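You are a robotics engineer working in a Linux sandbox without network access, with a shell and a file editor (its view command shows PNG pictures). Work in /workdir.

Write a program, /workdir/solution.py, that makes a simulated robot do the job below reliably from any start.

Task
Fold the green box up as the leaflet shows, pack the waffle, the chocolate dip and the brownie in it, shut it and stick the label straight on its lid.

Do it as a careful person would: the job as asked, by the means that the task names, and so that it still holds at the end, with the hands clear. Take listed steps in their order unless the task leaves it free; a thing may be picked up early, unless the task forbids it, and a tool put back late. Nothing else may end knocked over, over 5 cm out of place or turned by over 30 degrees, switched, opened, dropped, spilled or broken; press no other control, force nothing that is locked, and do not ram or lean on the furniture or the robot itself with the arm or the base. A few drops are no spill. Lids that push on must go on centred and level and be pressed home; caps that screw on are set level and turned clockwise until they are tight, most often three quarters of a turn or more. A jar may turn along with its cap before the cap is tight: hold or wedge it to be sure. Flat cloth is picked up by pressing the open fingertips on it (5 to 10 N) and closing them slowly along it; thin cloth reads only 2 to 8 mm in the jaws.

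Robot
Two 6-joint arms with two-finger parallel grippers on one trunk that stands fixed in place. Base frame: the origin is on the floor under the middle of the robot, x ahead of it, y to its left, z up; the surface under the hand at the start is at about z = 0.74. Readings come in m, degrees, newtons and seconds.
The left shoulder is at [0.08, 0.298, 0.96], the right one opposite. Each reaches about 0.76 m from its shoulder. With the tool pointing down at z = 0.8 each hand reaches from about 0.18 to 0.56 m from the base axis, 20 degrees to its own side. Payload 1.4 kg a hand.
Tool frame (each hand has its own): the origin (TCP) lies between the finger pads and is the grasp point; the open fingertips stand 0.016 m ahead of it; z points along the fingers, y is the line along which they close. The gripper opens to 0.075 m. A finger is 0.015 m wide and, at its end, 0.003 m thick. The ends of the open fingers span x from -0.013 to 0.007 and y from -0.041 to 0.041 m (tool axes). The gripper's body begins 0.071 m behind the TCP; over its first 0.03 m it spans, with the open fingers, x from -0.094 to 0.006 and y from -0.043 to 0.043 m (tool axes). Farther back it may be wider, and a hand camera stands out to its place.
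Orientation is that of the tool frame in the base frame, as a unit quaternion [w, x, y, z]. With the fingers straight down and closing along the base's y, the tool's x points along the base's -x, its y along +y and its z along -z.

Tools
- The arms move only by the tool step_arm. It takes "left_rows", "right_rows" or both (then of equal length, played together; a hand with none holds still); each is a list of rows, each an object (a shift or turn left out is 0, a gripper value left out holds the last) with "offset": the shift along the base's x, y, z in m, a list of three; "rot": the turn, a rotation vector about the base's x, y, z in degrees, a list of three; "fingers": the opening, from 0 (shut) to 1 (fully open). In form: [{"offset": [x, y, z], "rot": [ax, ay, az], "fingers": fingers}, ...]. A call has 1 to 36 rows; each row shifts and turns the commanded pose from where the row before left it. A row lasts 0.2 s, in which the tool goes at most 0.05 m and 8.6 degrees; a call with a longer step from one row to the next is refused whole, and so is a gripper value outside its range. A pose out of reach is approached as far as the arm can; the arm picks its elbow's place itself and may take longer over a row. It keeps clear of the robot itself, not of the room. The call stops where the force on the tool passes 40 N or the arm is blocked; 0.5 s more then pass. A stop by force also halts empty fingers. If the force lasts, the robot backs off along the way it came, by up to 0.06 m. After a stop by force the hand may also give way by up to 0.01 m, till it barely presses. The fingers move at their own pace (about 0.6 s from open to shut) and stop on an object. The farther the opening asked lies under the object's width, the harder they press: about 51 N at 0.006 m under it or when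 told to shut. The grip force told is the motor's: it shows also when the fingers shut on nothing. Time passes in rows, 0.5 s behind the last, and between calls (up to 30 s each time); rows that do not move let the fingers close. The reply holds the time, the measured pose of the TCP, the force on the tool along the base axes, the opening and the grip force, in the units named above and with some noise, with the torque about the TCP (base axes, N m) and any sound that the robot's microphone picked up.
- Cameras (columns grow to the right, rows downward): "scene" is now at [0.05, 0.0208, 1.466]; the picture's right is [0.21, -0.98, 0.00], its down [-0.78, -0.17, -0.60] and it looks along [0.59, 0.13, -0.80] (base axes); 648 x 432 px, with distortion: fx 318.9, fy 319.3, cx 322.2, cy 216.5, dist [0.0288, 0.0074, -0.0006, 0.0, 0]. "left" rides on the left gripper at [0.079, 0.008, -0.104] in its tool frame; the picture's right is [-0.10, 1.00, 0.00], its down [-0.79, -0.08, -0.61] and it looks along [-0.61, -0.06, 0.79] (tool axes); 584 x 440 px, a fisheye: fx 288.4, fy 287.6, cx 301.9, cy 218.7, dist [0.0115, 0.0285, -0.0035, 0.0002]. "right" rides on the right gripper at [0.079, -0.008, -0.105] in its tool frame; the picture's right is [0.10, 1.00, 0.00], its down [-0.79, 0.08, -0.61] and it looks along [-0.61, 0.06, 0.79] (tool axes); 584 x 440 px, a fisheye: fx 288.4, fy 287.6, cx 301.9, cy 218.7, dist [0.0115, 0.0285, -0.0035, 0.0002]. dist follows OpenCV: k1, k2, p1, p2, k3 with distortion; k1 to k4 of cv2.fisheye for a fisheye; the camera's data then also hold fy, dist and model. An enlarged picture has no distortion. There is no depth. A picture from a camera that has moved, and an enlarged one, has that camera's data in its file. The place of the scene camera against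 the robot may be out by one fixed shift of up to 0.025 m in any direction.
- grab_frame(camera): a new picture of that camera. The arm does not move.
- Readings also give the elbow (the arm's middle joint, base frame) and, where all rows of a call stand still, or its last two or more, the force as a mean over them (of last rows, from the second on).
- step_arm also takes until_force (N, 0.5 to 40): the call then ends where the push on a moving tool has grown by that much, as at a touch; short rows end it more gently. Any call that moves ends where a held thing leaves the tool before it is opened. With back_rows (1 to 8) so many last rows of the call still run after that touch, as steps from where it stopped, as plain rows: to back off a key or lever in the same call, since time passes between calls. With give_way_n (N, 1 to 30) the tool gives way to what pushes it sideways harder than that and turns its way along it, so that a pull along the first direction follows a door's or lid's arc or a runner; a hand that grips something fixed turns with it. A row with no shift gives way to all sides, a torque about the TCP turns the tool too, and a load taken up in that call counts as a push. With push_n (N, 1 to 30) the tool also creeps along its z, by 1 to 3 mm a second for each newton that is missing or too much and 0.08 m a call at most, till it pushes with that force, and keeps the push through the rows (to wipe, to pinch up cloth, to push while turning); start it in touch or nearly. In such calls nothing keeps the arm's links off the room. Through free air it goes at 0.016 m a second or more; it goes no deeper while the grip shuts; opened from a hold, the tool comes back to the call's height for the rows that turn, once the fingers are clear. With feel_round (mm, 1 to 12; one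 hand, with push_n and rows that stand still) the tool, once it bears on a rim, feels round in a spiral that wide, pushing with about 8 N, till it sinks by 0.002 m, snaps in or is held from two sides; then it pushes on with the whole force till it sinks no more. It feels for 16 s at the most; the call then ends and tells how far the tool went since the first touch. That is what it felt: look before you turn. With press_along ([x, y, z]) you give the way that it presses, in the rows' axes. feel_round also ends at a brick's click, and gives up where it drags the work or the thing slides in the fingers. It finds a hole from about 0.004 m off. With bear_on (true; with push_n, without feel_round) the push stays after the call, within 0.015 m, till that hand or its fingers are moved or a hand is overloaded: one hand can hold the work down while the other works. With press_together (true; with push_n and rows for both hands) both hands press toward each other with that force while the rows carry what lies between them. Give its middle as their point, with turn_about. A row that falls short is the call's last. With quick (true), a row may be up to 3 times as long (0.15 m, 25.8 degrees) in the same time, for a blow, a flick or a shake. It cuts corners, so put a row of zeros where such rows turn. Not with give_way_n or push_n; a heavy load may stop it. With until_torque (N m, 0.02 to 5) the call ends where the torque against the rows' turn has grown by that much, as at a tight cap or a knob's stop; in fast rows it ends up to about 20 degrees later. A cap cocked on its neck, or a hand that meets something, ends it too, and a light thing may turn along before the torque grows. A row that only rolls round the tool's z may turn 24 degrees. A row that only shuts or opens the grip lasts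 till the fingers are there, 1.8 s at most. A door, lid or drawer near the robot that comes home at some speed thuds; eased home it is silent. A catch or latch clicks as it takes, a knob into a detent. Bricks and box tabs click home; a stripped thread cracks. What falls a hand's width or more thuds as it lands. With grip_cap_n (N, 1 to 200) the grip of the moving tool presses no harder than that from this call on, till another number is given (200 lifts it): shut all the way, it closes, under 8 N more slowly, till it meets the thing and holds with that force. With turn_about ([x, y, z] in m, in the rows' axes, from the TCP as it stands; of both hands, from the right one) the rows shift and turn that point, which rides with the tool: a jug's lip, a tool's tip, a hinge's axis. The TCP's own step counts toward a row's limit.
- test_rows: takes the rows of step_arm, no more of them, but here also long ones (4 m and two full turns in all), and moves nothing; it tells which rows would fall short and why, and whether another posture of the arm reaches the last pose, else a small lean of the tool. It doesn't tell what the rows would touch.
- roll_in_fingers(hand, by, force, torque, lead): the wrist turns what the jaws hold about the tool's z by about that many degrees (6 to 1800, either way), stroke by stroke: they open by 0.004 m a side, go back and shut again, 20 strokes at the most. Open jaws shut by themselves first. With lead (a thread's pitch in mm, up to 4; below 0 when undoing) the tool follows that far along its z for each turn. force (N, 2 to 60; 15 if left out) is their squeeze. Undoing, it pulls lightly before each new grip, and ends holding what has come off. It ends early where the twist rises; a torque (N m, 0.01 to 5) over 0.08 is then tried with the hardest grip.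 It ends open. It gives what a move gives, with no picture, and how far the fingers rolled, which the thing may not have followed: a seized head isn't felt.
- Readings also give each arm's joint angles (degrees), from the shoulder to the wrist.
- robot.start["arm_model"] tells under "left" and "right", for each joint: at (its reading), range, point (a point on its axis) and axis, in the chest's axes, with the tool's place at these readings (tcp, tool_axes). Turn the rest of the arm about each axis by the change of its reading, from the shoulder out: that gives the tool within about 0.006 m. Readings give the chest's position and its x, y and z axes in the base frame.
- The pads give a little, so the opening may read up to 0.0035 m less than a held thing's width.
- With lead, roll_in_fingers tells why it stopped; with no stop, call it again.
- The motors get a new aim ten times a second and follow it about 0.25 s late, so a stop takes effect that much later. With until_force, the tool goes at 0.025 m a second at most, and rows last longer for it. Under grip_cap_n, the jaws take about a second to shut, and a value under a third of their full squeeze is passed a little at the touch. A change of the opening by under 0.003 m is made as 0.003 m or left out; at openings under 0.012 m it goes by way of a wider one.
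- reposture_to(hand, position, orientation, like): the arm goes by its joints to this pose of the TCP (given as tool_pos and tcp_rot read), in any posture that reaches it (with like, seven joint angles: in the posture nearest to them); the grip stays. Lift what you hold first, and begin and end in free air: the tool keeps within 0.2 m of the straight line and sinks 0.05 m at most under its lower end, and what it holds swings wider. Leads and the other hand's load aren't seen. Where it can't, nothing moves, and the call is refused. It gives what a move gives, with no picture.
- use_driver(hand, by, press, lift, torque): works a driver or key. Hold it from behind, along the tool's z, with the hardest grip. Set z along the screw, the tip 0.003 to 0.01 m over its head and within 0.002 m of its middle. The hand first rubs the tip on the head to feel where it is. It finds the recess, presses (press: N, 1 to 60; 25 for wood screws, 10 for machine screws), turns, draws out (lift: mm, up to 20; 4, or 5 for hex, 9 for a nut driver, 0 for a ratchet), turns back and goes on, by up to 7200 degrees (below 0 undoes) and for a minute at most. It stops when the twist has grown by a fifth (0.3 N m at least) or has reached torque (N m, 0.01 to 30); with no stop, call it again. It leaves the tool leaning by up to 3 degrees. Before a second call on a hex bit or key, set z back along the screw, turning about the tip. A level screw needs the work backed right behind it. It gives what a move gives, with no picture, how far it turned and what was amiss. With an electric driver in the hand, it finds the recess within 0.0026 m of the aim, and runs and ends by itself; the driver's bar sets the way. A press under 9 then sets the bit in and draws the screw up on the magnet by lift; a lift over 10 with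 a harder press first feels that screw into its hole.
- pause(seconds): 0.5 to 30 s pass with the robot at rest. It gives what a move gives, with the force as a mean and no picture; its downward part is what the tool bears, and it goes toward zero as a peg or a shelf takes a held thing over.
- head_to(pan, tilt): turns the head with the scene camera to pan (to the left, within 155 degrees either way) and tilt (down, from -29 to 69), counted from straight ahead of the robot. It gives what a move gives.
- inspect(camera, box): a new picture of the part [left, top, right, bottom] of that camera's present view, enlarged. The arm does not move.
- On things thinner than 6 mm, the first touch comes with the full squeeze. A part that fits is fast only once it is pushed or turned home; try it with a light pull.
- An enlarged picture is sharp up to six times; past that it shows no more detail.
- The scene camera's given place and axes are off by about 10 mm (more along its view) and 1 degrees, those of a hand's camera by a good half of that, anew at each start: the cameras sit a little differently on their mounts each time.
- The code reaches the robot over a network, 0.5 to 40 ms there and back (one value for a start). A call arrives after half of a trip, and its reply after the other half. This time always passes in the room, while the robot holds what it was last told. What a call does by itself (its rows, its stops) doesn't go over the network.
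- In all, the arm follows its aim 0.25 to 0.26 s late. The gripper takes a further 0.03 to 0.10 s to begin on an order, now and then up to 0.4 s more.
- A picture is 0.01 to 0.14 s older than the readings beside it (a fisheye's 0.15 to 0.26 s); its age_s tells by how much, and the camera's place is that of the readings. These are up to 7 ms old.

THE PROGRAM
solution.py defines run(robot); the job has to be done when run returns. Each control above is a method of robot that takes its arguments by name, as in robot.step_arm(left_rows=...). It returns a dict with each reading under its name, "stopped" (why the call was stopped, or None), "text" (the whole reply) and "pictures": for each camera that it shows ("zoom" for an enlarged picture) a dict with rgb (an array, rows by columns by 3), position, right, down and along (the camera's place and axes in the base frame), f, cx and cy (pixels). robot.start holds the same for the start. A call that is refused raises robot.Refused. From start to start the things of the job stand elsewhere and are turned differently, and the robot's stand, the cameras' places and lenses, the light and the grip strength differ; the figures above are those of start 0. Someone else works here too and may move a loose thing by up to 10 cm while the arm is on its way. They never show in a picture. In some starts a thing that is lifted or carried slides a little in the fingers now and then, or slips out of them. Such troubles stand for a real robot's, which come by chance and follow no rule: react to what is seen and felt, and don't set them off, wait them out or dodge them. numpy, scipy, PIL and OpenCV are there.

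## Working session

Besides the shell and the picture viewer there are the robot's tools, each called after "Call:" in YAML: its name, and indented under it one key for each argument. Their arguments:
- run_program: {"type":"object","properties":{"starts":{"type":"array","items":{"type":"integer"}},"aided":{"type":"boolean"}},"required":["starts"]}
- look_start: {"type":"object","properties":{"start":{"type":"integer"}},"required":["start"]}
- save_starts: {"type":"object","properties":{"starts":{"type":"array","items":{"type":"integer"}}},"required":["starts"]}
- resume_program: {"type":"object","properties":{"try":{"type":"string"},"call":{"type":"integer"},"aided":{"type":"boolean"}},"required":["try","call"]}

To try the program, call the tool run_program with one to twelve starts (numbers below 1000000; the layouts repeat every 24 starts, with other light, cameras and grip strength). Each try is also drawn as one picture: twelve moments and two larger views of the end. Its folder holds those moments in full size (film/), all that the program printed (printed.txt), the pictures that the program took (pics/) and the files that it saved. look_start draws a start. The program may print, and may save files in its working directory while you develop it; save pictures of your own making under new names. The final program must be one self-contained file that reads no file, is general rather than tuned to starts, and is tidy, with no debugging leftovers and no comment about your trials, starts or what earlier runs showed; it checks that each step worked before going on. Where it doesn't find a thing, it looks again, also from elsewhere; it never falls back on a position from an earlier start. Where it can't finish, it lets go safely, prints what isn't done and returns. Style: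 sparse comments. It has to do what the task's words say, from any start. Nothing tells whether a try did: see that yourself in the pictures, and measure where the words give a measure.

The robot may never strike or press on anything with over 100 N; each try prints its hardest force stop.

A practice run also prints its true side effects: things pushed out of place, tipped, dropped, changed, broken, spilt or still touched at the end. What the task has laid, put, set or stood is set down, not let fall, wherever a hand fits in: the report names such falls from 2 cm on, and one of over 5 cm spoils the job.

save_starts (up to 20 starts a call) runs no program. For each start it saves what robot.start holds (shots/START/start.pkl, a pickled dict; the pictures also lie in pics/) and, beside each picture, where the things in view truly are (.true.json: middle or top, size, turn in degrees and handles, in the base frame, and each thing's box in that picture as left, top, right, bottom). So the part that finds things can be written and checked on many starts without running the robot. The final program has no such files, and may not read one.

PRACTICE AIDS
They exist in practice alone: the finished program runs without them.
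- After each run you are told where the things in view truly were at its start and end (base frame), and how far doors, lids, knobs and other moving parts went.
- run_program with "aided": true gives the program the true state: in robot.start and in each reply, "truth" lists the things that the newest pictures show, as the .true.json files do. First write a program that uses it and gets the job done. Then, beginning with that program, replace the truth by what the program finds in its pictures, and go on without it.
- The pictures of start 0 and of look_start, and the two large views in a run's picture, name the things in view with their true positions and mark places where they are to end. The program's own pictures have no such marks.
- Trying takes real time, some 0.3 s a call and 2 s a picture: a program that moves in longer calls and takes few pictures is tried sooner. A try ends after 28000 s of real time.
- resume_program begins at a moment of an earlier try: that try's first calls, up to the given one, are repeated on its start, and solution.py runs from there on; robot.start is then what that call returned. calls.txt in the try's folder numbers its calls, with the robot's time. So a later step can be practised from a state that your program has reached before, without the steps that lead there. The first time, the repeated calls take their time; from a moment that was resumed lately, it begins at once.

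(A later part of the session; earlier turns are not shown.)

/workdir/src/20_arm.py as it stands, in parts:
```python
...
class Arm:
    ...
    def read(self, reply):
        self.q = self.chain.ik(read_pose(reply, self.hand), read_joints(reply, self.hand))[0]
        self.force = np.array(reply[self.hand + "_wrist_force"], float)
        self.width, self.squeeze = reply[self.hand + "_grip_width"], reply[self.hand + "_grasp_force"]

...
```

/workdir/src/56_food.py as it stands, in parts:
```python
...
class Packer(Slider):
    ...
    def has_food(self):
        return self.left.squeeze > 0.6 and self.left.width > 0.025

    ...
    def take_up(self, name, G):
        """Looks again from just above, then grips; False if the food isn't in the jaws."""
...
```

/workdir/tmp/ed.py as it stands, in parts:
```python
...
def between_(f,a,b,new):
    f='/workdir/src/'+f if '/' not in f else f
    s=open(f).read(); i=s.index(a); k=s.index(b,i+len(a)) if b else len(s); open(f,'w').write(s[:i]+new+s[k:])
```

```bash
cd /workdir && cat tmp/mv.py; for x in "86 47 68" "86 390 420" "81 78 113"; do set -- $x; echo "## $x"; python3 tmp/mv.py 086_start$1 $2 $3 | cut -c1-170; done; head -c 600 runs/086_start86/printed.txt
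```

```text
exec(open('/workdir/tmp/off.py').read())
run,a,b=sys.argv[1],int(sys.argv[2]),int(sys.argv[3]); d=glob.glob('runs/%s*'%run)[0]
j=load(d+'/ck_end.pkl'); M=pickle.load(open(d+'/moves.pkl','rb'))
vs=sorted(glob.glob(d+'/v*.pkl')); v=[f for f in vs if int(os.path.basename(f)[1:4])<=a]; B=pickle.load(open(v[-1],'rb'))['B'] if v else j.B
for m in M:
    if len(m)>8 and a<=m[8]<=b:
        arm=j.left if m[0]=='left' else j.right; arm.way=m[7]; arm.strain=m[10]
        q=arm.chain.ik(m[2],m[3])[0]; T=inv(B)@arm.true_pose(q); G=inv(B)@m[9]
        tips=[apply(T,TIP+[0,s*m[11]/2,0])*1000 for s in (-1,1)]
        print(m[8],m[0][0],'tips',*np.round(tips,1)[:1+(m[11]>0.01)],'lag',np.round((apply(G,TIP)-apply(T,TIP))*1000,1),'F',np.round(B[:3,:3].T@m[4]),'q',np.round(np.degrees(q)).astype(int),m[12])
## 86 47 68
48 l tips [172.4 250.6  27.1] [218.2 309.9  26.9] lag [ 2.9 -0.7  2.1] F [ 0. -1.  1.] q [ 1 54 69 48 87 -4]  oF3
49 l tips [173.5 250.8  27.3] [219.1 310.3  27.6] lag [ 1.9 -1.   1.6] F [-4.  2. -0.] q [ 1 54 69 48 88 -4]  oF3
50 l tips [176.7 248.5  30.5] [222.1 308.2  30.7] lag [-1.2  1.2 -1.5] F [-4.  3.  1.] q [ 1 54 69 48 88 -4]  oF3
51 l tips [175.5 249.2  28.5] [220.9 308.9  28.6] lag [-0.   0.5  0.5] F [-5.  2.  0.] q [ 1 55 68 48 88 -4]  oF2
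52 l tips [174.6 250.4   6.3] [219.9 310.2   6.4] lag [ 0.9 -0.8  0.7] F [1. 0. 1.] q [ 1 57 69 45 88 -4]  oF3
53 l tips [175.1 250.7  -1.1] [220.5 310.4  -1. ] lag [ 0.4 -1.  -0.8] F [ 1. -2.  5.] q [ 1 58 70 44 88 -4]  oF3
54 l tips [176.1 250.2  -1.5] [221.3 310.   -1.4] lag [-0.5 -0.6  3.3] F [ 1. -2. -2.] q [ 1 58 69 44 88 -4]  oF1
55 l tips [175.8 250.5  -1.5] [221.1 310.3  -1.6] lag [-0.3 -0.8  3.5] F [ 5. -3. -1.] q [ 1 58 70 44 87 -4]  oF2
56 l tips [176.3 249.2   1.8] [221.7 308.9   1.8] lag [-0.8  0.4  0.1] F [ 5. -2. -2.] q [ 1 57 70 44 87 -4]  oF2
57 l tips [183.  259.2   2.5] [214.6 300.9   2.6] lag [-0.6 -0.5 -0.6] F [ 0. -0. -0.] q [ 1 57 70 44 88 -4]  oF1
58 l tips [182.2 258.7   2.2] [213.9 300.3   2.2] lag [ 0.1 -0.  -0.3] F [ 4. -2. -2.] q [ 1 57 71 44 87 -4]  oF1
58 r tips [-467.  -241.6  237. ] [-404.3 -200.5  235.2] lag [-1.   0.3  1.1] F [0. 1. 0.] q [-41   4  98  78  90 -15]  oF5
59 l tips [183.7 260.1   3.8] [213.6 299.7   4. ] lag [-0.5 -0.4 -2. ] F [ 0.  1. -0.] q [ 1 57 71 44 88 -4]  oF0
60 l tips [183.3 259.4   3.6] [213.4 299.    3.6] lag [-0.2  0.3 -1.7] F [ 5. -3. -2.] q [ 1 57 71 44 87 -4]  oF2
60 r tips [-467.  -241.7  237. ] [-404.3 -200.6  235.2] lag [-1.   0.4  1.1] F [ 1.  2. -1.] q [-41   4  98  78  90 -15]  oF6
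61 l tips [182.3 259.6  30.9] [212.3 299.2  30.9] lag [0.9 0.1 1. ] F [ 0. -0. -2.] q [ 1 54 69 48 87 -4]  oF1
62 l tips [225.5 458.7  35.4] [256.4 497.4  35.8] lag [ 1.3 -1.7  2.4] F [-4.  1.  0.] q [-23  49  79  47  82 -29]  oF1
63 l tips [224.7 456.6  37.3] [257.6 493.7  37. ] lag [1.1 1.2 0.9] F [-0.  0. -2.] q [-23  48  78  47  81 -32]  oF1
64 l tips [221.5 457.7  22.9] [254.5 494.7  22.3] lag [ 3.8 -0.9  0.5] F [ 1. -0. -0.] q [-23  50  80  45  81 -32]  oF0
65 l tips [226.1 456.8  22.9] [258.6 494.4  22.8] lag [-0.5 -0.3  0.3] F [-4.  1.  1.] q [-23  50  79  44  81 -31]  oF2
66 l tips [225.4 457.4   4.5] [257.7 495.    4.5] lag [ 0.3 -0.8 -1.4] F [-0.  0.  2.] q [-23  52  81  42  81 -31]  oF0
67 l tips [218.8 447.6   3.9] [267.5 504.    4.2] lag [-1.3 -0.5 -0.9] F [ 1. -0.  2.] q [-23  52  81  41  81 -31]  oF1
68 l tips [218.2 446.9  49.9] [266.8 503.5  50. ] lag [-0.6  0.1  3.2] F [ 0.  0. -2.] q [-23  47  77  49  81 -31]  oF1
## 86 390 420
390 l tips [-353.2  171.9   33.6] [-412.5  217.3   33.9] lag [-2.7  2.9 -1.3] F [-0. -5. -0.] q [-22  51  76  50  82 -31]  oF2
391 l tips [-356.5  179.4   33.7] [-416.   224.5   35.1] lag [ 0.7 -4.4 -2. ] F [1. 2. 0.] q [-23  51  75  49  83 -31]  oF2
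392 l tips [-356.6  177.4   31.7] [-416.1  222.5   32.8] lag [ 0.8 -2.4  0.2] F [ 2.  3. -1.] q [-23  51  76  48  82 -31]  oF1
393 l tips [-356.3  172.5   29.8] [-415.7  217.8   30.1] lag [0.5 2.4 2.5] F [-0.  4. -2.] q [-23  51  76  49  82 -31]  oF2
394 l tips [-356.1  173.    30.1] [-415.5  218.3   30.5] lag [0.3 1.9 2.1] F [ 1.  0. -2.] q [-23  51  76  49  82 -31]  oF2
395 l tips [-356.2  175.5   14.1] [-415.5  220.9   14.8] lag [ 0.1 -0.5 -4. ] F [0. 1. 2.] q [-23  52  77  45  82 -31]  oF1
396 l tips [-356.3  173.9    9.6] [-415.6  219.3   10.4] lag [0.3 1.1 0.4] F [0. 0. 1.] q [-23  53  78  45  82 -31]  oF1
397 l tips [-356.3  174.3    2.8] [-415.7  219.7    3.5] lag [ 0.2  0.7 -1.7] F [ 0. -1.  5.] q [-23  53  78  43  82 -31]  oF1
398 l tips [-356.   175.5    5.3] [-415.3  220.8    6. ] lag [-0.1 -0.5  0.5] F [ 0. -1. -2.] q [-23  53  78  44  82 -31]  oF2
399 l tips [-364.3  182.4    6.7] [-406.7  214.7    7.1] lag [-0.2 -0.9 -0.8] F [ 0. -1.  0.] q [-23  53  77  45  82 -31]  oF2
400 l tips [-365.   184.2    9. ] [-404.6  214.6    9.3] lag [-0.9 -1.8 -3. ] F [-0. -2. -2.] q [-23  53  77  45  82 -31]  oF2
401 l tips [-365.4  184.3    9. ] [-404.8  214.6    9.3] lag [-0.7 -1.8 -3. ] F [ 1.  2. -0.] q [-23  53  77  45  82 -31]  oF0
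401 r tips [ 365.8 -443.2  226.7] [ 346.6 -419.2  227. ] lag [-0.2  1.3 -0.4] F [ 0. -0. -0.] q [-41   4  98  77  89 -17]  oF2
402 l tips [-366.7  185.5    9.1] [-403.3  213.6    9.4] lag [-0.7 -1.9 -3.1] F [0. 1. 0.] q [-23  53  77  45  82 -31]  oF1
403 l tips [-366.6  185.4    9. ] [-403.2  213.5    9.3] lag [-0.8 -1.8 -3. ] F [ 0.  4. -1.] q [-23  53  77  45  82 -31]  oF1
403 r tips [ 365.9 -443.   226.8] [ 346.7 -419.   227.1] lag [-0.3  1.1 -0.5] F [ 1. -1. -1.] q [-41   4  98  77  89 -17]  oF4
404 l tips [-367.4  180.3   27.9] [-404.   208.3   27.8] lag [0.2 3.2 8.3] F [ 0.  0. -2.] q [-23  51  76  49  82 -31]  oF1
405 l tips [ -5.2 -17.8  97.1] [ -6.7  26.2 111.3] lag [-3.4  0.6  0.1] F [-4. -2. -1.] q [ 35  42  75  48  99 -28]  oF1
406 l tips [-12.9 -18.   95.7] [-11.9  26.  109.9] lag [3.  0.8 1.5] F [ 2.  1. -0.] q [ 35  42  76  49  99 -31]  oF2
407 l tips [ -9.5 -16.3  98.9] [ -8.9  27.6 113.5] lag [-0.2 -0.9 -1.9] F [-1. -0. -2.] q [ 35  42  75  49  99 -30]  oF1
408 l tips [ -9.4 -16.7  98.6] [ -9.6  27.2 113.1] lag [ 0.1 -0.4 -1.5] F [2. 1. 0.] q [ 35  42  75  48  99 -29]  oF1
409 l tips [-11.7 -17.8  87.2] [-11.8  26.1 101.7] lag [ 2.7  0.1 -1.5] F [-0.  0.  0.] q [ 36  42  77  46  99 -30]  oF0
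410 l tips [ -8.5 -17.7  84.1] [-8.4 26.2 98.5] lag [-0.6 -0.   1.6] F [-4. -2. -1.] q [ 36  43  77  45  99 -30]  oF1
411 l tips [-11.5  -4.8  26.2] [-11.3  39.1  40.4] lag [2.4 2.1 1.6] F [ 1. -0.  1.] q [ 34  49  80  36  98 -31]  oF1
412 l tips [-11.2  -4.   24.7] [-11.   39.9  38.9] lag [2.  1.3 3.1] F [-3. -3. -1.] q [ 34  49  80  36  98 -31]  oF2
413 l tips [-8.8 -3.  26.9] [-8.6 40.9 41.1] lag [-0.3  0.3  0.9] F [-4. -3.  1.] q [ 34  49  79  37  98 -31]  oF1
414 l tips [-7.9  2.1  7. ] [-7.9 46.1 21.2] lag [-1.1  0.1 -1.2] F [ 1. -1.  2.] q [ 33  52  79  34  98 -32]  oF0
415 l tips [-7.6 -1.1  5.7] [-7.4 50.3 22.5] lag [-1.5 -0.3 -1.2] F [-0. -1.  2.] q [ 33  52  79  34  98 -32]  oF1
416 l tips [-10.5  -2.8   3.5] [-10.1  48.7  20.1] lag [ 1.3 -0.7  5.1] F [ 4.  2. -1.] q [ 34  52  80  34  98 -32]  oF1
417 l tips [-13.1  -2.4   3.2] [-12.8  45.4  18.4] lag [3.9 0.8 6.1] F [ 3.  2. -1.] q [ 34  52  80  34  98 -31]  oF1
418 l tips [-13.1  -7.2   1.8] [-12.7  50.1  20. ] lag [3.9 0.8 6. ] F [ 3.  1. -0.] q [ 34  52  80  34  98 -31]  oF1
419 l tips [-18.5 -14.4 102.6] [-19.   42.8 121.2] lag [ 1.9 -4.4  2.2] F [-1.  1. -2.] q [ 34  40  77  48  98 -31]  oF1
420 l tips [-462.4  -21.2  233.7] [-522.5  -20.6  234.2] lag [ 1.3 -2.1  1.4] F [ 1. -3. -1.] q [-42   7  97  83  89 -14]  oF1
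## 81 78 113
79 l tips [-273.8  266.1   32. ] [-262.1  192.5   31.3] lag [-0.3 -1.1 -2.6] F [-0. -5.  1.] q [-5 75 34 69 75 97]  oF1
80 l tips [-274.4  260.5   25.4] [-262.3  186.9   26.6] lag [0.2 4.5 3.1] F [ 1. -0.  0.] q [-5 75 34 70 75 97]  oF1
81 l tips [-274.4  270.8   37.8] [-262.   197.3   36.1] lag [ 0.  -5.8 -7.9] F [ 0. -2. -1.] q [-5 74 32 69 75 98]  oF1
82 l tips [-274.6  265.2   28.3] [-262.   191.7   28.3] lag [ 0.1 -0.3  0.8] F [ 1. -7.  1.] q [-5 75 34 69 74 98]  oF1
83 l tips [-275.2  264.2    8.3] [-262.6  190.7    8.4] lag [ 0.7  0.8 -1.2] F [ 0. -0.  2.] q [-5 76 37 66 74 98]  oF1
84 l tips [-275.1  268.2    8.1] [-262.5  194.7    7.3] lag [ 0.6 -3.2 -0.6] F [ 1. -2.  0.] q [-5 76 35 65 74 98]  oF1
85 l tips [-275.2  262.4    1.4] [-262.7  188.9    2.2] lag [0.7 2.5 5.3] F [-0.  6.  0.] q [-5 76 36 65 74 98]  oF1
86 l tips [-275.5  266.1    4. ] [-262.7  192.6    3.7] lag [ 0.9 -1.1  3.3] F [-1.  6. -1.] q [-5 76 37 64 74 98]  oF1
87 l tips [-275.1  266.7    6.7] [-262.5  193.1    6. ] lag [ 0.6 -1.7  0.7] F [-0.  4. -2.] q [-5 76 37 64 74 98]  oF1
88 l tips [-274.2  266.7    3.2] [-261.7  193.2    2.4] lag [-0.3 -1.7 -4.7] F [-0. -2.  2.] q [-4 76 38 64 74 98]  oF2
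89 l tips [-274.2  271.1   15.6] [-261.7  197.6   13.8] lag [-0.3 -6.1 -8.9] F [-1. -2. -0.] q [-5 76 35 65 74 98]  oF1
90 l tips [-273.6  260.4    4.6] [-261.1  186.9    5.9] lag [-0.8  4.6  0.6] F [-0. -6.  1.] q [-5 76 37 66 74 98]  oF1
91 l tips [-274.1  269.3    9.8] [-261.5  195.8    9. ] lag [-0.4 -4.3 -3.6] F [ 0. -7.  2.] q [-5 77 34 66 74 98]  oF1
92 l tips [-273.8  264.6    1.3] [-261.3  191.1    1.6] lag [-0.7  0.4  4.4] F [0. 5. 1.] q [-4 77 36 65 74 98]  oF1
93 l tips [-274.3  264.5    1.7] [-261.6  191.     2. ] lag [-0.3  0.4  3.9] F [-1.  5. -2.] q [-5 76 36 65 74 98]  oF1
94 l tips [-272.1  250.5    1.9] [-263.5  200.     2.7] lag [-0.4  3.   3.5] F [-1.  4. -2.] q [-5 77 36 66 74 98]  oF1
95 l tips [-271.9  249.7    2.9] [-263.6  201.6    3.6] lag [-0.5  2.6  2.5] F [ 0.  5. -1.] q [-5 77 36 66 74 98]  oF1
96 l tips [-271.3  250.2   28.7] [-263.   202.2   29.3] lag [-1.1  2.   6.8] F [-1. -0. -2.] q [-5 75 33 70 74 98]  oF1
97 l tips [-478.4  229.8   29. ] [-447.4  192.1   29.7] lag [3.4 5.7 8.4] F [ 1. -4. -2.] q [-25  66  51  59  76 107]  oF0
98 l tips [-478.6  235.9   34.6] [-447.3  198.5   34.4] lag [ 3.4 -0.5  3.2] F [-0. -1. -2.] q [-25  66  50  59  76 108]  oF1
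99 l tips [-475.8  234.    32. ] [-444.5  196.6   32.4] lag [0.7 1.4 5.6] F [-3.  5. -2.] q [-25  66  51  59  75 108]  oF1
100 l tips [-476.4  238.7   38.5] [-445.1  201.2   38.1] lag [ 1.3 -3.3 -0.5] F [ 0.  1. -3.] q [-25  66  50  59  75 108]  oF1
101 l tips [-474.3  234.9   37.5] [-443.5  197.1   37.6] lag [-0.6  0.7  0.2] F [-3.  6. -1.] q [-25  65  51  59  75 107]  oF1
102 l tips [-474.9  236.7   32.5] [-444.2  198.7   32.1] lag [ 0.7 -0.9 -9.2] F [-1. -0.  1.] q [-25  66  52  58  75 107]  oF1
103 l tips [-473.4  237.2   24.9] [-442.7  199.3   24.4] lag [-0.7 -1.4 -1.6] F [ 0. -1.  1.] q [-24  66  53  56  75 107]  oF0
104 l tips [-473.3  234.7   19.5] [-442.3  197.    19.5] lag [-1.   0.9  3.6] F [ 2. -5. -0.] q [-24  67  53  56  76 108]  oF1
105 l tips [-475.7  238.1   25.1] [-444.8  200.3   25. ] lag [ 1.5 -2.4 -2. ] F [ 3. -6.  0.] q [-25  67  50  58  75 108]  oF0
106 l tips [-473.   233.9   20.1] [-442.   196.2   20.8] lag [-1.2  1.8  2.7] F [-1.  4. -2.] q [-25  67  51  58  75 108]  oF1
107 l tips [-473.4  235.7    5.6] [-442.4  198.     5.7] lag [-0.9 -0.  -2.5] F [-0. -1.  1.] q [-25  68  53  55  75 108]  oF1
108 l tips [-473.5  236.     5.4] [-442.6  198.3    5.5] lag [-0.7 -0.3 -2.3] F [ 0. -1.  4.] q [-25  68  53  54  75 108]  oF1
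109 l tips [-472.6  237.3    4.8] [-441.7  199.6    4.7] lag [-1.6 -1.6 -1.7] F [-1.  0.  5.] q [-25  68  53  54  75 108]  oF1
110 l tips [-473.3  237.6    5.1] [-442.5  200.1    4.9] lag [-0.8 -2.  -1.9] F [ 1. -4.  4.] q [-25  68  53  54  75 108]  oF1
111 l tips [-473.4  237.6    4.8] [-442.4  199.9    4.6] lag [-0.9 -1.9 -1.6] F [ 2. -3.  4.] q [-25  68  53  54  75 108]  oF1
112 l tips [-474.2  239.8    6.4] [-427.7  182.1    9.1] lag [-7.8  5.9 -4.6] F [-1.  1.  4.] q [-25  68  53  56  74 107]  oF0
113 l tips [-474.2  240.1    6.4] [-427.4  182.1    9.1] lag [-7.9  5.7 -4.6] F [-1.  2.  2.] q [-25  68  53  56  74 107]  oF2
```

```bash
cd /workdir && diff src_bak_084/56_food.py src/56_food.py; for d in runs/086_*; do echo -n "$(basename $d) "; grep -a "gripped waffle" $d/log.txt | grep -o 'g[0-9.]* w[0-9]*$' | tr '\n' ';'; echo; done
```

```text
22c22
<         q, ease = self.left.comfort(F @ G)
---
>         q, ease = self.left.comfort(self.as_reached(name, F) @ G)
56c56
<             if x.min() > self.table_front + 0.015 and y.max() < self.table_left - 0.025 and distance(F, size, taken).min() > 0.012:
---
>             if x.min() > self.table_front + 0.015 and y.max() < self.table_left - 0.025 and distance(F, size, taken).min() > 0.016:
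58a59,72
>     def has_food(self):
>         return self.left.squeeze > 0.6 and self.left.width > 0.025
> 
>     def close_on(self, name, G):
>         """Grips food lightly. On soft food the jaws narrow in small steps, since quick ones would dent it."""
>         arm = self.left
>         if name == "chocolate dip":
>             return self.grip(arm, 0.0, grip_cap_n=GENTLE)
>         steps = [(arm.told, min(1.0, (span(name, G) + 0.0032 * k) / OPEN)) for k in range(3, -4, -1)]
>         self.send({arm: steps[:5]}, grip_cap_n=200)
>         for step, enough in zip(steps[5:], (2.5, 1.3)):
>             if arm.squeeze < enough:
>                 self.send({arm: [step] * 2})
> 
60c74
<         """Looks again from just above, then grips gently; False if the food isn't in the jaws."""
---
>         """Looks again from just above, then grips; False if the food isn't in the jaws."""
62,63c76,78
<         self.approach(arm, raised(self.food[name] @ G, 0.04), 1.0, tolerance=None)
<         if not self.look_closely(name) or not self.can_take(name, self.food[name], G):
---
>         self.approach(arm, raised(self.as_reached(name, self.food[name]) @ G, 0.04), 1.0, tolerance=None)
>         F = self.look_closely(name)
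>         if F is None or arm.comfort(F @ G)[1] < -4:
65c80
<         T = self.food[name] @ G
---
>         T = F @ G
73c88
<         self.grip(arm, 0.0, grip_cap_n=GENTLE)
---
>         self.close_on(name, G)
75c90
<         if -0.017 < arm.width - span(name, G) < 0.006:
---
>         if self.has_food() and arm.width < span(name, G) + 0.006:
84c99
<         arm, width = self.left, self.left.width
---
>         arm = self.left
88c103
<             if arm.width < width - 0.008 or np.linalg.norm(arm.lag) > 0.015:
---
>             if not self.has_food() or np.linalg.norm(arm.lag) > 0.015:
98,99c113,114
<             if arm.width > span(name, G) - 0.02:
<                 T = self.food[name] @ G
---
>             if self.has_food():
>                 T = self.as_reached(name, self.food[name]) @ G
118c133,134
<             self.set_down(name, G, [raised(F @ G, 0.02), F @ G], 0.04, OPEN)
---
>             T = shifted(F @ G, self.misses[name][1] * max(0, 1 - gap(F, self.food[name])[0] / 0.2))
>             self.set_down(name, G, [raised(T, 0.02), T], 0.04, OPEN)
127,128c143,144
<         def touch():
<             spots = apply(self.food[name], patch(np.maximum(size - [0.045, 0.036, 0], 0.002), 1) + [0, 0, size[2]])
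---
>         def touch(F):
>             spots = apply(F, patch(np.maximum(size - [0.045, 0.036, 0], 0.002), 1) + [0, 0, size[2]])
134c150
<         T, spot = touch()
---
>         T, spot = touch(self.as_reached(name, self.food[name]))
141,142c157,159
<         if self.look_closely(name):
<             T, _ = touch()
---
>         F = self.look_closely(name)
>         if F is not None:
>             T, _ = touch(F)
161c178
<             self.grip(arm, (FOOD[name][1] - 0.006) / OPEN)
---
>             self.grip(arm, (FOOD[name][1] - 0.006) / OPEN, grip_cap_n=GENTLE)
086_start76 g2.6 w50;g2.2 w50;
086_start77 g2.5 w50;g2.2 w50;
086_start78 g3.2 w49;
086_start79 
086_start80 g2.1 w48;g3.0 w49;
086_start81 g3.0 w49;g2.7 w48;
086_start82 g2.5 w48;
086_start83 g3.7 w48;
086_start84 g2.7 w50;g2.7 w50;
086_start85 g1.8 w50;g1.6 w48;
086_start86 g2.6 w50;g1.9 w46;
086_start87 g3.0 w49;g2.7 w50;
```

```bash
cd /workdir && cat src/70_lid.py; cat src/80_main.py
```

```text
# ---------------------------------------------------------------- shutting the lid

CLASP = 0.034


class Shutter(Folder):
    def hold_side(self, arm, v=-22, z=45):
        if arm.load.any():
            return
        self.approach(arm, self.at((arm.side * 99.5, v, z), (0, tan(42), -1)), 0.42, clear=0.1)
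        self.grip(arm, 0.0, grip_cap_n=35)
        self.play({arm: [arm.T] * 4}, loads={arm: [0, 0, -16]})
        self.look()

    def swing_wing(self, arm):
        """Pinches a wing and turns it about its crease, which puts no load on the lid's hinge."""
        s, name = arm.side, "wing" + "LR"[arm.side > 0]

        def pinch(w):
            return self.on_panel(name, {**self.angles, name: w}, (s * 121, 196, -0.8), (-s * tan(55), -1, 0), (s, 0, 0))

        first = self.angles[name]
        self.approach(arm, pinch(first) @ pose(mm(0, 0, -50)), 0.45, clear=0.19, tolerance=None)
        self.go({arm: pinch(first)}, step=0.012, tolerance=0.002)
        self.grip(arm, 0.0, grip_cap_n=35)
        self.trace("pinched", arm)
        self.go({arm: [pinch(w) for w in np.linspace(first, 105, 8)[1:]]}, turn=5)
        self.trace("swung", arm)
        self.go({arm: [pinch(w) for w in (90, 75, 60)]})
        self.grip(arm, 0.45, grip_cap_n=200)
        self.go({arm: arm.goal @ pose(mm(0, 0, -55))})

    def squeeze_wing(self, arm):
        """One finger pushes the wing past square; the jaws then press it flat on the lid."""
        s, holder, width = arm.side, self.other(arm), 0.068
        hold = holder.load.copy()
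        lid = dict(self.angles)

        def jaws(u, ahead=-4):
            return self.on_panel("lid", lid, (s * u, 196, ahead), (-s * tan(55), -1, 0), (s, 0, 0))

        self.approach(arm, jaws(150), width / OPEN, clear=0.19, tolerance=0.002)
        for u, newtons in ((105, 1.5), (68, 2.5)):
            push = self.force(-s * newtons, 0, 0)
            self.go({arm: jaws(u)}, step=0.008, loads={arm: push, holder: hold - 0.5 * push})
        self.trace("past", arm)
        self.go({arm: jaws(66, 4)}, step=0.004, loads={arm: np.zeros(3), holder: hold})
        self.grip(arm, 0.012 / OPEN, grip_cap_n=200)
        self.trace("squeezed", arm)
        self.grip(arm, 1.0)
        self.go({arm: [jaws(66, 32), jaws(150, 32)]}, step=0.012)

    def swing_tuck(self, arm):
        def pinch(w):
            return self.on_panel("tuck", {**self.angles, "tuck": w}, (arm.side * 50, 286, -0.8), (-arm.side * tan(50), -1, 0), (arm.side, 0, 0))

        first = self.angles["tuck"]
        self.approach(arm, pinch(first) @ pose(mm(0, 0, -55)), 0.45, clear=0.2, tolerance=None)
        self.go({arm: pinch(first)}, step=0.012, tolerance=0.002)
        self.grip(arm, 0.0, grip_cap_n=35)
        self.trace("pinched", arm)
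        self.go({arm: [pinch(w) for w in np.linspace(first, 83, 8)[1:]]}, turn=5, loads={arm: self.force(0, 1, -2)})
        self.bear({arm: self.force(0, -0.5, -3)}, 2)
        self.trace("swung", arm)

    def astride(self, arm, lid, depth, roll, width, off=0):
        """Jaws across the lid's end, the rear fingertip on the lid; roll tips the hand back from the lid's plane."""
        s = arm.side
        hand = rx(-roll) @ np.array([[-s * tan(35), -1, 0], [s, 0, 0]]).T
        T = self.on_panel("lid", {**self.angles, "lid": lid}, (s * 20, 249.1 - depth, -CARD * 1000 - off), *hand.T)
        return T @ pose([0, width / 2 * np.sign(T[:3, 1] @ self.force(0, -1, -0.5)), 0])

    def clasp_lid(self, arm):
        """Takes the bent tuck flap over from the other hand, pushes it down and squeezes it toward the lid."""
        other, width = self.other(arm), 0.062
        lid = np.degrees((61.6 - 37 - 1000 * apply(inv(self.B) @ other.T, TIP)[1]) / 119.4) + 1.57 * (90 - self.angles["back"])
        lid = min(lid, self.angles["lid"] + 2)

        def clasp(depth, width, off):
            path = line(arm.goal, self.astride(arm, lid, depth, 0, width, off), 0.004)
            self.play({arm: path + path[-1:]}, width / OPEN)
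            self.insist(arm, 0.005, 16)
            self.trace("clasped %s" % np.round(self.B[:3, :3].T @ arm.load, 1), arm)
            return arm.lag[2] > -0.01

        self.approach(arm, self.astride(arm, lid, -15, 0, width, 16), width / OPEN, clear=0.25, tolerance=0.002)
        self.go({arm: self.astride(arm, lid, -2, 0, width, 16)}, step=0.004)
        self.bear({arm: [0, 0, -4], other: np.zeros(3)}, 3)
        self.grip(other, 0.22, grip_cap_n=200)
        self.go({other: [shifted(other.goal, self.force(other.side * u, v, z) / 1000) for u, v, z in ((20, -18, 0), (35, -35, 5), (80, -35, 30))]})
        self.trace("handed", arm)
        for _ in range(3):
            if clasp(9, width, 16) and clasp(19, 0.055, 9):
                break
            # The rear finger stands on the lid's edge.
            lid -= 4
            self.go({arm: [self.astride(arm, lid + k, -6, 0, width, 16) for k in (4, 0, 0)]}, step=0.005, loads={arm: [0, 0, -3]})
        if not (arm.lag[2] > -0.01 and clasp(22, 0.044, 2) and clasp(24, CLASP, 0)):
            raise Stopped("the jaws have not got over the tuck flap")

    def lower_lid(self, arm):
        """Swings the clasped lid down, then rolls the hand over the rear fingertip so that the flap opens inside the box."""
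        width = CLASP
        for lid, newtons in ((15, 6), (30, 4.5), (45, 2.5), (64, 1)):
            self.go({arm: self.astride(arm, lid, 24, 0, width)}, turn=4, loads={arm: [0, 0, -newtons]})
            self.trace("lid %d" % lid, arm)
            if np.linalg.norm(arm.lag) > 0.035:
                raise Stopped("the lid is caught")
        for lid, roll, wider, newtons in ((69, 20, 0.04, 3), (72, 42, 0.046, 4), (77, 70, 0.05, 5), (88, 88, 0.04, 7)):
            path = line(arm.goal, self.astride(arm, lid, 22, roll, wider), 0.005, 4)
            self.play({arm: path}, np.linspace(width, wider, len(path) + 1)[1:] / OPEN, {arm: [0, 0, -newtons]})
            width = wider
            self.trace("roll %d" % lid, arm)
        self.let_go(arm, 0.06)

    def press_lid(self, arm):
        def tip(lid):
            return self.at(self.spot("lid", (arm.side * 30, 228, -1.6), lid=lid, back=90), (-arm.side * 0.3, 0.15, -1))

        first = min(self.angles["lid"], 88)
        self.approach(arm, raised(tip(first), 0.008), 0.0, clear=0.16, tolerance=0.002)
        self.go({arm: [tip(lid) for lid in np.linspace(first, 91, 4)]}, step=0.005, loads={arm: [0, 0, -2]})
        self.bear({arm: [0, 0, -12]})
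        self.trace("pressed", arm)
        self.let_go(arm, 0.06)
# ---------------------------------------------------------------- the whole job

class Job(Labeller):
    def until(self, step, arm, crease, low, high=360, tries=10, hold=None):
        """Repeats a step, with the other hand holding the box, till this crease is seen between these angles."""
        for self.attempt in range(tries):
            if low < self.angles[crease] < high:
                return
            (hold or self.hold)(self.other(arm))
            self.trying(step, arm)
            self.park([arm])
            self.look(crease)
        if not low < self.angles[crease] < high:
            raise Trouble("the box's %s panel stays at %.0f degrees" % (crease, self.angles[crease]))

    def fold_left(self):
        L, R = self.arms
        self.until(self.crease_back_ear, L, "bearL", 83)
        self.until(self.lift_front_ear, L, "fearL", 12)
        self.until(self.lift_front_wall, L, "front", 15, tries=2)
        self.until(self.flatten_front_ear, L, "fearL", -90, 15)
        self.mark("wall20")
        self.until(self.overbend_front_wall, L, "front", 83)
        self.until(self.crease_front_ear, L, "fearL", 84)
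        self.until(self.lift_side, L, "outerL", 22)
        self.let_go(R)
        self.park([R])

    def fold_right(self):
        R = self.right
        self.until(self.crease_back_ear, R, "bearR", 83)
        self.until(self.crease_front_ear, R, "fearR", 84)
        self.until(self.lift_side, R, "outerR", 22)
        with suppress(Trouble):
            self.until(self.right_front_wall, R, "front", 84.5, 90.5, tries=4)

    def lock_side(self, arm):
        """Rolls a side in till both of its tabs are heard to click."""
        c, holder = "LR"[arm.side > 0], self.other(arm)
        for _ in range(5):
            if arm is self.left:
                self.hold_side(holder, 14, 24)
            done = self.trying(self.roll_side, arm)
            if done:
                self.release(arm, 0.022 if self.clicks >= 2 else 0.04)
            self.park([arm])
            if done and self.clicks >= 2:
                return self.note_locked(c)
            if arm is self.left:
                self.release(holder)
                self.park([holder])
            self.look("outer%s top%s inner%s" % (c, c, c))
        raise Trouble("the %s side is not locked" % arm.hand)

    def note_locked(self, c):
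        self.locked |= {name + c for name in ("outer", "top", "inner", "fear", "bear")}
        if {"outerL", "outerR"} <= self.locked:
            self.locked |= {"front", "back"}
        self.angles.update(dict.fromkeys(self.locked, 90.0), rocked=False)

    def lock_sides(self):
        L, R = self.arms
        self.let_go(L)
        self.park([L])
        for _ in range(4):
            self.hold(R, (-8, 3, 0), (-0.7, 0.6, -1))
            gripping = self.trying(self.raise_back_wall, L)
            self.release(R, 0, 0.12)
            self.park([R])
            self.look("back")
            if gripping and self.trying(self.trim_back_wall, L) and self.angles["back"] > 83:
                break
            self.release(L, back=0.07)
            self.park([L])
            self.look("back", "bearL")
        else:
            raise Trouble("the back wall is not up")
        self.mark("free")
        self.lock_side(R)
        self.release(L, 0.017, 0.07)
        self.park([L])
        self.look("outerL")
        self.mark("right")
        self.lock_side(L)
        self.release(R)
        self.park([R])
        self.look()

    def turn_for_packing(self):
        self.hold_side(self.left)
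        self.turn_box(self.left, self.packing_place)
        self.release(self.left)
        self.park()
        self.look()

    def pack_food(self):
        for name in FOOD:
            filled = self.filled()
            for _ in range(8):
                self.survey()
                if name not in self.food:
                    break
                if gap(self.B, self.packing_place) @ np.array([1, 0.002]) > 0.04:
                    self.turn_for_packing()
                if self.packing(name, self.food[name]):
                    self.trying(self.pack, name)
                else:
                    self.trying(self.move_aside, name, apply(self.B, patch(mm(260, 200), 0.03)))
                self.park([self.left])
            else:
                raise Trouble("the %s is not in the box" % name)
            self.packed.add(name)
            if self.filled() < filled + 0.0003:
                print("The %s is no longer outside the box, but doesn't show in it." % name)

    def fold_wing(self, arm):
        if self.angles["wing" + "LR"[arm.side > 0]] < 40:
            self.swing_wing(arm)
            self.park([arm])
            self.look("wing" + "LR"[arm.side > 0])
        self.squeeze_wing(arm)

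    def fold_wings(self):
        L, R = self.arms
        self.hold_side(L)
        self.turn_box(L, self.last_place)
        self.bear({L: [0, 0, -16]})
        self.look()
        self.until(self.fold_wing, R, "wingR", 87, hold=self.hold_side)
        self.release(L)
        self.park([L])
        self.look()
        self.until(self.fold_wing, L, "wingL", 87, hold=self.hold_side)

    def shut_lid(self):
        L, R = self.arms
        for _ in range(3):
            self.hold_side(R)
            if self.trying(self.swing_tuck, L):
                self.release(R)
                if self.trying(self.clasp_lid, R):
                    break
                self.park([R])
                self.release(L, back=0.04)
            self.park([L])
            self.look("lid")
        else:
            raise Trouble("the tuck flap is not folded in")
        self.park([L])
        self.mark("clasped")
        self.trying(self.lower_lid, R)
        self.park([R])
        self.look("lid")
        for _ in range(3 * (self.angles["lid"] > 55)):
            self.trying(self.press_lid, R)
            self.park([R])
            self.look("lid")
            if self.angles["lid"] > 88:
                return
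        raise Trouble("the lid is not shut")

    def stick_label(self):
        self.park()
        for self.attempt in range(6):
            self.survey()
            plans = self.label_plans(self.B)
            if not plans:
                raise Trouble("the label is out of reach")
            arm, take, lay, pins = plans[self.attempt // 2 % len(plans)]
            note("label plan", arm.hand, take, lay, len(plans))
            if self.trying(self.peel_label, arm, take):
                self.trying(self.lay_label, arm, lay, pins)
            self.park()
            self.look()
            if self.label_on_lid():
                self.trying(self.rub_label, self.right)
                self.park()
                return
        raise Trouble("the label is not on the lid")

    def give_up(self):
        """Lets go of everything and takes both hands out of the way."""
        for arm in self.arms:
            with suppress(Trouble, self.robot.Refused):
                if gap(arm.goal, self.rest_pose(arm))[0] > 0.03:
                    self.release(arm, 0.02, 0.06)
                    self.park([arm])

    def work(self):
        tasks = {"fold the box": (self.get_bearings, self.survey, self.choose_place, self.arrange, self.fold_left, self.fold_right, self.lock_sides),
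                 "pack the food": (self.turn_for_packing, self.pack_food),
                 "shut the box": (self.fold_wings, self.shut_lid),
                 "stick the label on": (self.stick_label,)}
        for k, steps in enumerate(tasks.values()):
            try:
                for step in steps:
                    step()
            except (Trouble, self.robot.Refused) as trouble:
                self.give_up()
                print("Not done: %s (%s)." % (", ".join(list(tasks)[k:]), trouble))
                return
        print("The box is packed, shut and labelled.")
```

```bash
cd /workdir && cp -r src src_bak_086 && python3 - <<'E'
exec(open('/workdir/tmp/ed.py').read())
f='src/56_food.py'
between_(f,"    def has_food(self):","    def take_up(self","""    def has_food(self):
        return self.left.width > 0.025

""")
E
sed -n 55,66p src/56_food.py; cat tmp/ed.py; for x in "79 114" "80 515" "83 456"; do set -- $x; grep -a -B3 "^\[$2\] trying" runs/086_start$1/log.txt | cut -c1-230; done
```

```text
            x, y, _ = apply(F, patch(size, 1)).T
            if x.min() > self.table_front + 0.015 and y.max() < self.table_left - 0.025 and distance(F, size, taken).min() > 0.016:
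                yield F

    def has_food(self):
        return self.left.width > 0.025

    def take_up(self, name, G):
        """Looks again from just above, then grips; False if the food isn't in the jaws."""
        arm = self.left
        self.approach(arm, raised(self.as_reached(name, self.food[name]) @ G, 0.04), 1.0, tolerance=None)
        F = self.look_closely(name)
def sub(f,a,b,n=1):
    f='/workdir/src/'+f if '/' not in f else f
    s=open(f).read(); assert s.count(a)>=1,(f,a); assert n==0 or s.count(a)==1,('many',f,a); open(f,'w').write(s.replace(a,b))
def between_(f,a,b,new):
    f='/workdir/src/'+f if '/' not in f else f
    s=open(f).read(); i=s.index(a); k=s.index(b,i+len(a)) if b else len(s); open(f,'w').write(s[:i]+new+s[k:])
[92] survey w[753, 312],55 e4/-0 c[398, 508],1 e5/0 b[572, 406],15 e4/-1 l[523, -221],-92 e6/1 packed
[94] close brownie 0.80 [ 5. 11.  1.] 0.2
[108] gripped brownie w[759, 313, 749],55,t0 c[401, 513, 748],-163,t0 b[576, 411, 748],14,t0 l[537, -223, 815],-90,t0 l tip [-289.4  147.5    5.9] err [-0.  -2.2  0.3] F [-1. -0. -0.] g1.9 w59
[114] trying the food has slipped out or met something
[495] close brownie 0.80 [-2.  8. -5.] 1.0
[509] gripped brownie w[504, 48, 752],-65,t0 c[476, -16, 753],121,t4 b[397, 372, 748],109,t0 l[363, -458, 815],-65,t0 l tip [-347.9   70.3    4.1] err [ 0. -0.  1.] F [ 1. -0. -2.] g4.8 w61
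[510] route left via 5 spare 1 least 9
[515] trying the food has slipped out or met something
[430] survey b[287, 271],21 e4/0 l[429, -416],-57 e4/-0 packed w c
[432] close brownie 0.75 [-3.  3. -3.] 0.4
[441] gripped brownie w[517, 47, 752],-64,t0 c[491, -20, 753],-119,t4 b[296, 272, 748],-160,t0 l[438, -421, 815],-57,t0 l tip [-305.7  -82.6    7.4] err [-0.9  0.3 -0.1] F [ 0. -0.  2.] g31.5 w59
[456] trying the food has slipped out or met something
```

```bash
cd /workdir && for s in 78 81 82; do echo "#### $s"; sed -n '/CKPT pack_food/,$p' runs/086_start$s/log.txt | grep -av CKPT | sed 's/box \[[^]]*\] -\?[0-9]* tilt/t/' | cut -c1-220 | head -24; done
```

```text
#### 78
[579] == fold_wings cpu 60
[587] look  [478, 39] -65   605/30 
[594] look  [439, 22] -89   782/37 
[601] pinched t 0 | F=89 feL=90 beL=90 oL=90 tL=81 iL=99 wL=-1 beR=90 tR=86 r tip [120.1  60.4 132. ] err [-0.9 -1.9 -2.4] F [ 1.  3. -0.] g32.6 w2
[602] swung t 0 | F=89 lid=1 feL=90 beL=90 oL=90 tL=81 iL=99 tR=86 iR=93 wR=103 r tip [ 86.2  32.8 129.8] err [ 0.7 -0.6 -4.6] F [ 0. -0.  2.] g34.8 w2
[607] look wingR [438, 22] -90  wR=53  717/45 
[613] past t 0 | F=89 lid=-2 feL=90 beL=90 oL=90 tL=81 iL=99 tR=86 wR=125 r tip [ 62.8  50.3 136.5] err [ -5.2 -13.8   2. ] F [ 2. -5.  0.] g0.2 w68
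[616] squeezed t 0 | F=89 lid=-4 feL=90 beL=90 oL=90 tL=81 iL=99 beR=90 tR=86 wR=104 r tip [ 67.3  42.7 125.4] err [  1.3 -13.4  -8.9] F [-3.  3. -1.] g53.7 w58
[620] look wingR [439, 22] -90  lid=3 wR=65  703/47 
[627] past t 0 | F=90 lid=-1 feL=90 beL=90 oL=90 tL=81 iL=99 tR=86 wR=125 r tip [ 62.3  47.4 137. ] err [ -5.7 -14.3   2.5] F [ 1. -4. -0.] g0.6 w68
[630] squeezed t 0 | F=90 lid=-3 feL=90 beL=90 oL=90 tL=81 iL=99 beR=90 tR=86 wR=103 r tip [ 67.2  40.2 125.9] err [  1.2 -13.6  -8.2] F [-2.  4.  0.] g53.2 w59
[634] look wingR [439, 22] -90  lid=4 wR=68  714/41 
[641] past t 0 | F=90 lid=-2 feL=90 beL=90 oL=90 tL=81 iL=99 tR=86 wR=126 r tip [ 61.1  49.1 140.2] err [ -6.9 -12.2   5.7] F [ 2. -5.  0.] g0.3 w68
[644] squeezed t 0 | F=90 lid=-2 feL=90 beL=90 oL=90 tL=82 iL=99 beR=90 tR=86 wR=106 r tip [ 66.4  40.9 128.9] err [  0.4 -12.5  -5.1] F [-2.  2.  1.] g53.3 w58
[648] look wingR [439, 22] -89  lid=4 wR=70  711/55 
[653] past t 0 | F=90 lid=-1 tuck=1 feL=90 beL=90 oL=90 tL=82 iL=99 tR=86 wR=125 r tip [ 63.4  46.9 133.9] err [ -4.6 -14.1  -0.6] F [ 2. -6.  1.] g0.2 w68
[656] squeezed t 0 | F=90 lid=-2 feL=90 beL=90 oL=90 tL=82 iL=99 beR=90 tR=86 wR=101 r tip [ 68.5  39.1 123.2] err [  2.5 -13.8 -10.8] F [-2.  3. -1.] g53.8 w59
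[660] look wingR [439, 22] -89  lid=4 wR=72  693/75 
[666] past t 0 | F=90 lid=-1 tuck=1 feL=90 beL=90 oL=90 tL=82 iL=99 tR=86 wR=127 r tip [ 60.7  48.3 139.1] err [ -7.3 -12.8   4.6] F [ 3. -5.  1.] g0.5 w68
[669] squeezed t 0 | F=90 lid=-2 feL=90 beL=90 oL=90 tL=82 iL=99 beR=90 tR=86 wR=106 r tip [ 65.   40.3 128.5] err [ -1.  -12.7  -5.4] F [-3.  3.  0.] g53.1 w58
[673] look wingR [440, 22] -89  lid=4 wR=73  713/59 
[679] past t 0 | F=90 lid=-1 tuck=1 feL=90 beL=90 oL=90 tL=82 iL=99 tR=86 wR=126 r tip [ 61.8  48.2 134.7] err [ -6.2 -12.9   0.2] F [ 2. -6.  0.] g0.1 w68
[682] squeezed t 0 | F=90 lid=-2 feL=90 beL=90 oL=90 tL=82 iL=99 beR=90 tR=86 wR=105 r tip [ 67.1  39.6 122.8] err [  1.1 -13.6 -11.2] F [-2.  4. -0.] g52.7 w58
[686] look wingR [440, 21] -90  lid=4 wR=74  712/53 
#### 81
[622] == fold_wings cpu 54
[631] look  [472, 27] -67   640/39 
[639] look  [433, 20] -91   812/48 
[642] pinched t 0 | F=89 feL=90 beL=90 oL=90 tL=82 iL=98 beR=90 tR=89 r tip [120.9  60.5 131.5] err [-0.1 -0.7 -2.9] F [ 2. -1.  5.] g34.6 w2
[643] swung t 0 | F=89 lid=1 feL=90 beL=90 oL=90 tL=82 iL=98 tR=89 iR=91 wR=103 r tip [ 83.4  34.7 132.7] err [-2.1  2.4 -1.2] F [ 2. -2.  2.] g34.8 w2
[648] look wingR [436, 20] -90  wR=54  768/49 
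[655] past t 0 | F=89 lid=-2 feL=90 beL=90 oL=90 tL=82 iL=98 tR=89 wR=128 r tip [ 63.2  56.3 140.1] err [-4.8 -8.   5.7] F [ 2. -5.  1.] g0.5 w68
[657] squeezed t 0 | F=89 feL=90 beL=90 oL=90 tL=82 iL=98 beR=90 tR=89 wR=160 r tip [ 67.6  53.3 130.6] err [ 1.6 -3.  -3.7] F [-1.  3.  0.] g1.7 w12
[661] look wingR [436, 21] -89  lid=2 wR=87  741/55 
[666] look  [437, 20] -89  lid=2 wR=88  1040/135 
[674] look  [436, 20] -89  lid=2 wR=88/85  735/74 
[681] pinched t 0 | F=90 beL=90 tL=82 feR=90 beR=90 oR=90 tR=89 iR=92 wR=85 l tip [-124.4   57.9  131. ] err [-3.4 -2.  -3.4] F [1. 5. 1.] g35.1 w2
[682] swung t 0 | F=90 tL=82 wL=102 feR=90 beR=90 oR=90 tR=89 iR=91 wR=85 l tip [-85.6  25.6 131. ] err [-0.1 -5.5 -2.3] F [-3. -2.  0.] g35.4 w2
[687] look wingL [434, 20] -88  lid=2/-1 wL=52 wR=88/85  701/59 
[694] past t 0 | F=90 lid=-1 tL=82 wL=125 feR=90 beR=90 oR=90 tR=89 iR=91 wR=85 l tip [-61.8  45.9 131.1] err [  6.2 -16.9  -3.4] F [-1. -1.  0.] g0.3 w68
[697] squeezed t 0 | lid=-2 beL=90 tL=82 wL=111 feR=90 beR=90 oR=90 tR=89 iR=91 wR=85 l tip [-62.8  43.7 127.4] err [  3.2 -11.1  -6.8] F [3. 3. 0.] g55.8 w56
[701] look wingL [437, 20] -89  lid=5/1 wL=64 wR=88/85  664/83 
[708] past t 0 | F=90 lid=-2 tL=82 wL=116 feR=90 beR=90 oR=90 tR=90 iR=91 wR=85 l tip [-58.5  41.6 130.5] err [  9.5 -18.   -4. ] F [-1. -1.  1.] g0.4 w69
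[711] squeezed t 0 | F=90 tL=83 wL=49 feR=90 beR=90 oR=90 tR=90 iR=91 wR=84 l tip [-63.3  45.1 126.8] err [ 2.7 -6.5 -6.9] F [ 2.  5. -0.] g57.1 w34
[715] look wingL [437, 20] -89  lid=5/1 wL=51 wR=88/84  698/70 
[721] past t 0 | lid=-1 tL=83 wL=128 feR=90 beR=90 oR=90 tR=90 iR=91 wR=84 l tip [-59.4  46.3 130.6] err [  8.6 -13.4  -3.9] F [-1.  0. -0.] g0.2 w68
[724] squeezed t 0 | lid=2 beL=90 tL=83 wL=122 feR=90 beR=90 oR=90 tR=90 iR=91 wR=84 l tip [-62.5  38.7 124.3] err [  3.5 -13.1  -9.5] F [3. 2. 0.] g56.7 w52
[728] look wingL [437, 21] -89  lid=5/1 wL=70 wR=88/84  687/67 
[735] past t 0 | F=90 lid=-1 tL=83 wL=127 feR=90 beR=90 oR=90 tR=90 iR=91 wR=84 l tip [-60.   45.9 130. ] err [  8.  -13.6  -4.5] F [-1.  3.  1.] g0.0 w69
#### 82
[499] == fold_wings cpu 50
[507] look  [473, 24] -66   670/33 
[511] look  [442, 19] -89   748/84 
[518] pinched t 0 | F=89 feL=90 beL=90 oL=90 tL=88 iL=92 wL=-1 beR=90 tR=89 wR=-1 r tip [122.5  62.2 132.4] err [ 1.5 -1.1 -1.9] F [-0.  2. -1.] g35.0 w2
[519] swung t 0 | F=89 lid=2 feL=90 beL=90 oL=90 tL=88 iL=92 tR=89 wR=101 r tip [ 87.8  29.4 133.2] err [ 2.3 -5.  -1.6] F [ 3. -2.  1.] g35.3 w2
[524] look wingR [440, 19] -90  wR=51  705/87 
[531] past t 0 | F=89 lid=-2 feL=90 beL=90 oL=90 tL=88 iL=92 tR=89 wR=125 r tip [ 62.3  50.8 141.2] err [ -5.7 -13.3   6.8] F [ 2. -5. -1.] g0.2 w68
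[534] squeezed t 0 | F=89 lid=-4 tuck=1 feL=90 beL=90 oL=90 tL=88 iL=92 tR=89 wR=106 r tip [ 64.1  47.2 133. ] err [-1.9 -8.9 -1.3] F [-3.  2. -0.] g54.9 w58
[535] TEXT right r1 the arm can't take that pose from this posture; 0.0 m and 4.0
[539] look wingR [442, 19] -89  lid=4 wR=65  657/87 
[546] past t 0 | F=90 lid=-2 tuck=1 feL=90 beL=90 oL=90 tL=88 iL=92 tR=89 wR=116 r tip [ 58.4  45.9 143. ] err [ -9.6 -15.4   8.4] F [ 1. -5.  0.] g0.9 w68
[548] squeezed t 0 | F=90 lid=2 tuck=1 feL=90 beL=90 oL=90 tL=88 iL=92 tR=89 wR=26 r tip [ 64.1  50.5 135.6] err [-1.9 -2.9  1.6] F [ 0.  4. -1.] g0.8 w12
[552] look wingR [442, 19] -90  lid=4 wR=49  644/126 
[559] past t 0 | F=90 lid=-2 tuck=1 feL=90 beL=90 oL=90 tL=88 iL=92 tR=89 wR=114 r tip [ 58.5  45.1 142.3] err [ -9.5 -16.    7.7] F [ 1. -4. -0.] g0.9 w68
[561] squeezed t 0 | F=90 lid=2 tuck=1 feL=90 beL=90 oL=90 tL=88 iL=92 tR=89 wR=25 r tip [ 64.6  50.6 135.3] err [-1.4 -2.5  1.4] F [-0.  6.  1.] g0.7 w12
[565] look wingR [442, 19] -90  lid=4 wR=48  666/105 
[572] past t 0 | F=90 lid=-3 tuck=1 feL=90 beL=90 oL=90 tL=89 iL=92 tR=89 wR=117 r tip [ 58.4  45.3 142.8] err [ -9.6 -15.8   8.3] F [ 2. -5. -0.] g0.7 w68
[575] squeezed t 0 | F=90 lid=-4 tuck=1 feL=90 beL=90 oL=90 tL=89 iL=92 tR=89 wR=90 r tip [ 63.6  44.  134.8] err [-2.4 -9.1  0.8] F [-3.  4.  0.] g56.8 w57
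[576] TEXT right r1 the arm can't take that pose from this posture; 0.0 m and 4.0
[580] look wingR [443, 19] -90  lid=4 wR=65  665/100 
[587] past t 0 | F=90 lid=-2 tuck=1 feL=90 beL=90 oL=90 tL=89 iL=92 tR=89 wR=123 r tip [ 58.8  49.  144.5] err [ -9.2 -12.3   9.9] F [ 1. -5.  1.] g0.4 w68
[589] squeezed t 0 | F=90 tuck=-1 feL=90 beL=90 oL=90 tL=89 iL=92 tR=89 wR=26 r tip [ 65.7  52.8 134.3] err [-0.3 -0.5  0.3] F [-0.  4. -1.] g0.1 w12
[593] look wingR [442, 19] -90  lid=3 wR=36  687/95 
[600] pinched t 0 | F=90 feL=90 beL=90 oL=90 tL=89 iL=92 wL=-1 beR=90 tR=89 wR=37 r tip [112.6  40.7 138.6] err [-3.3 -0.8  5.3] F [-1.  3.  0.] g34.1 w2
```

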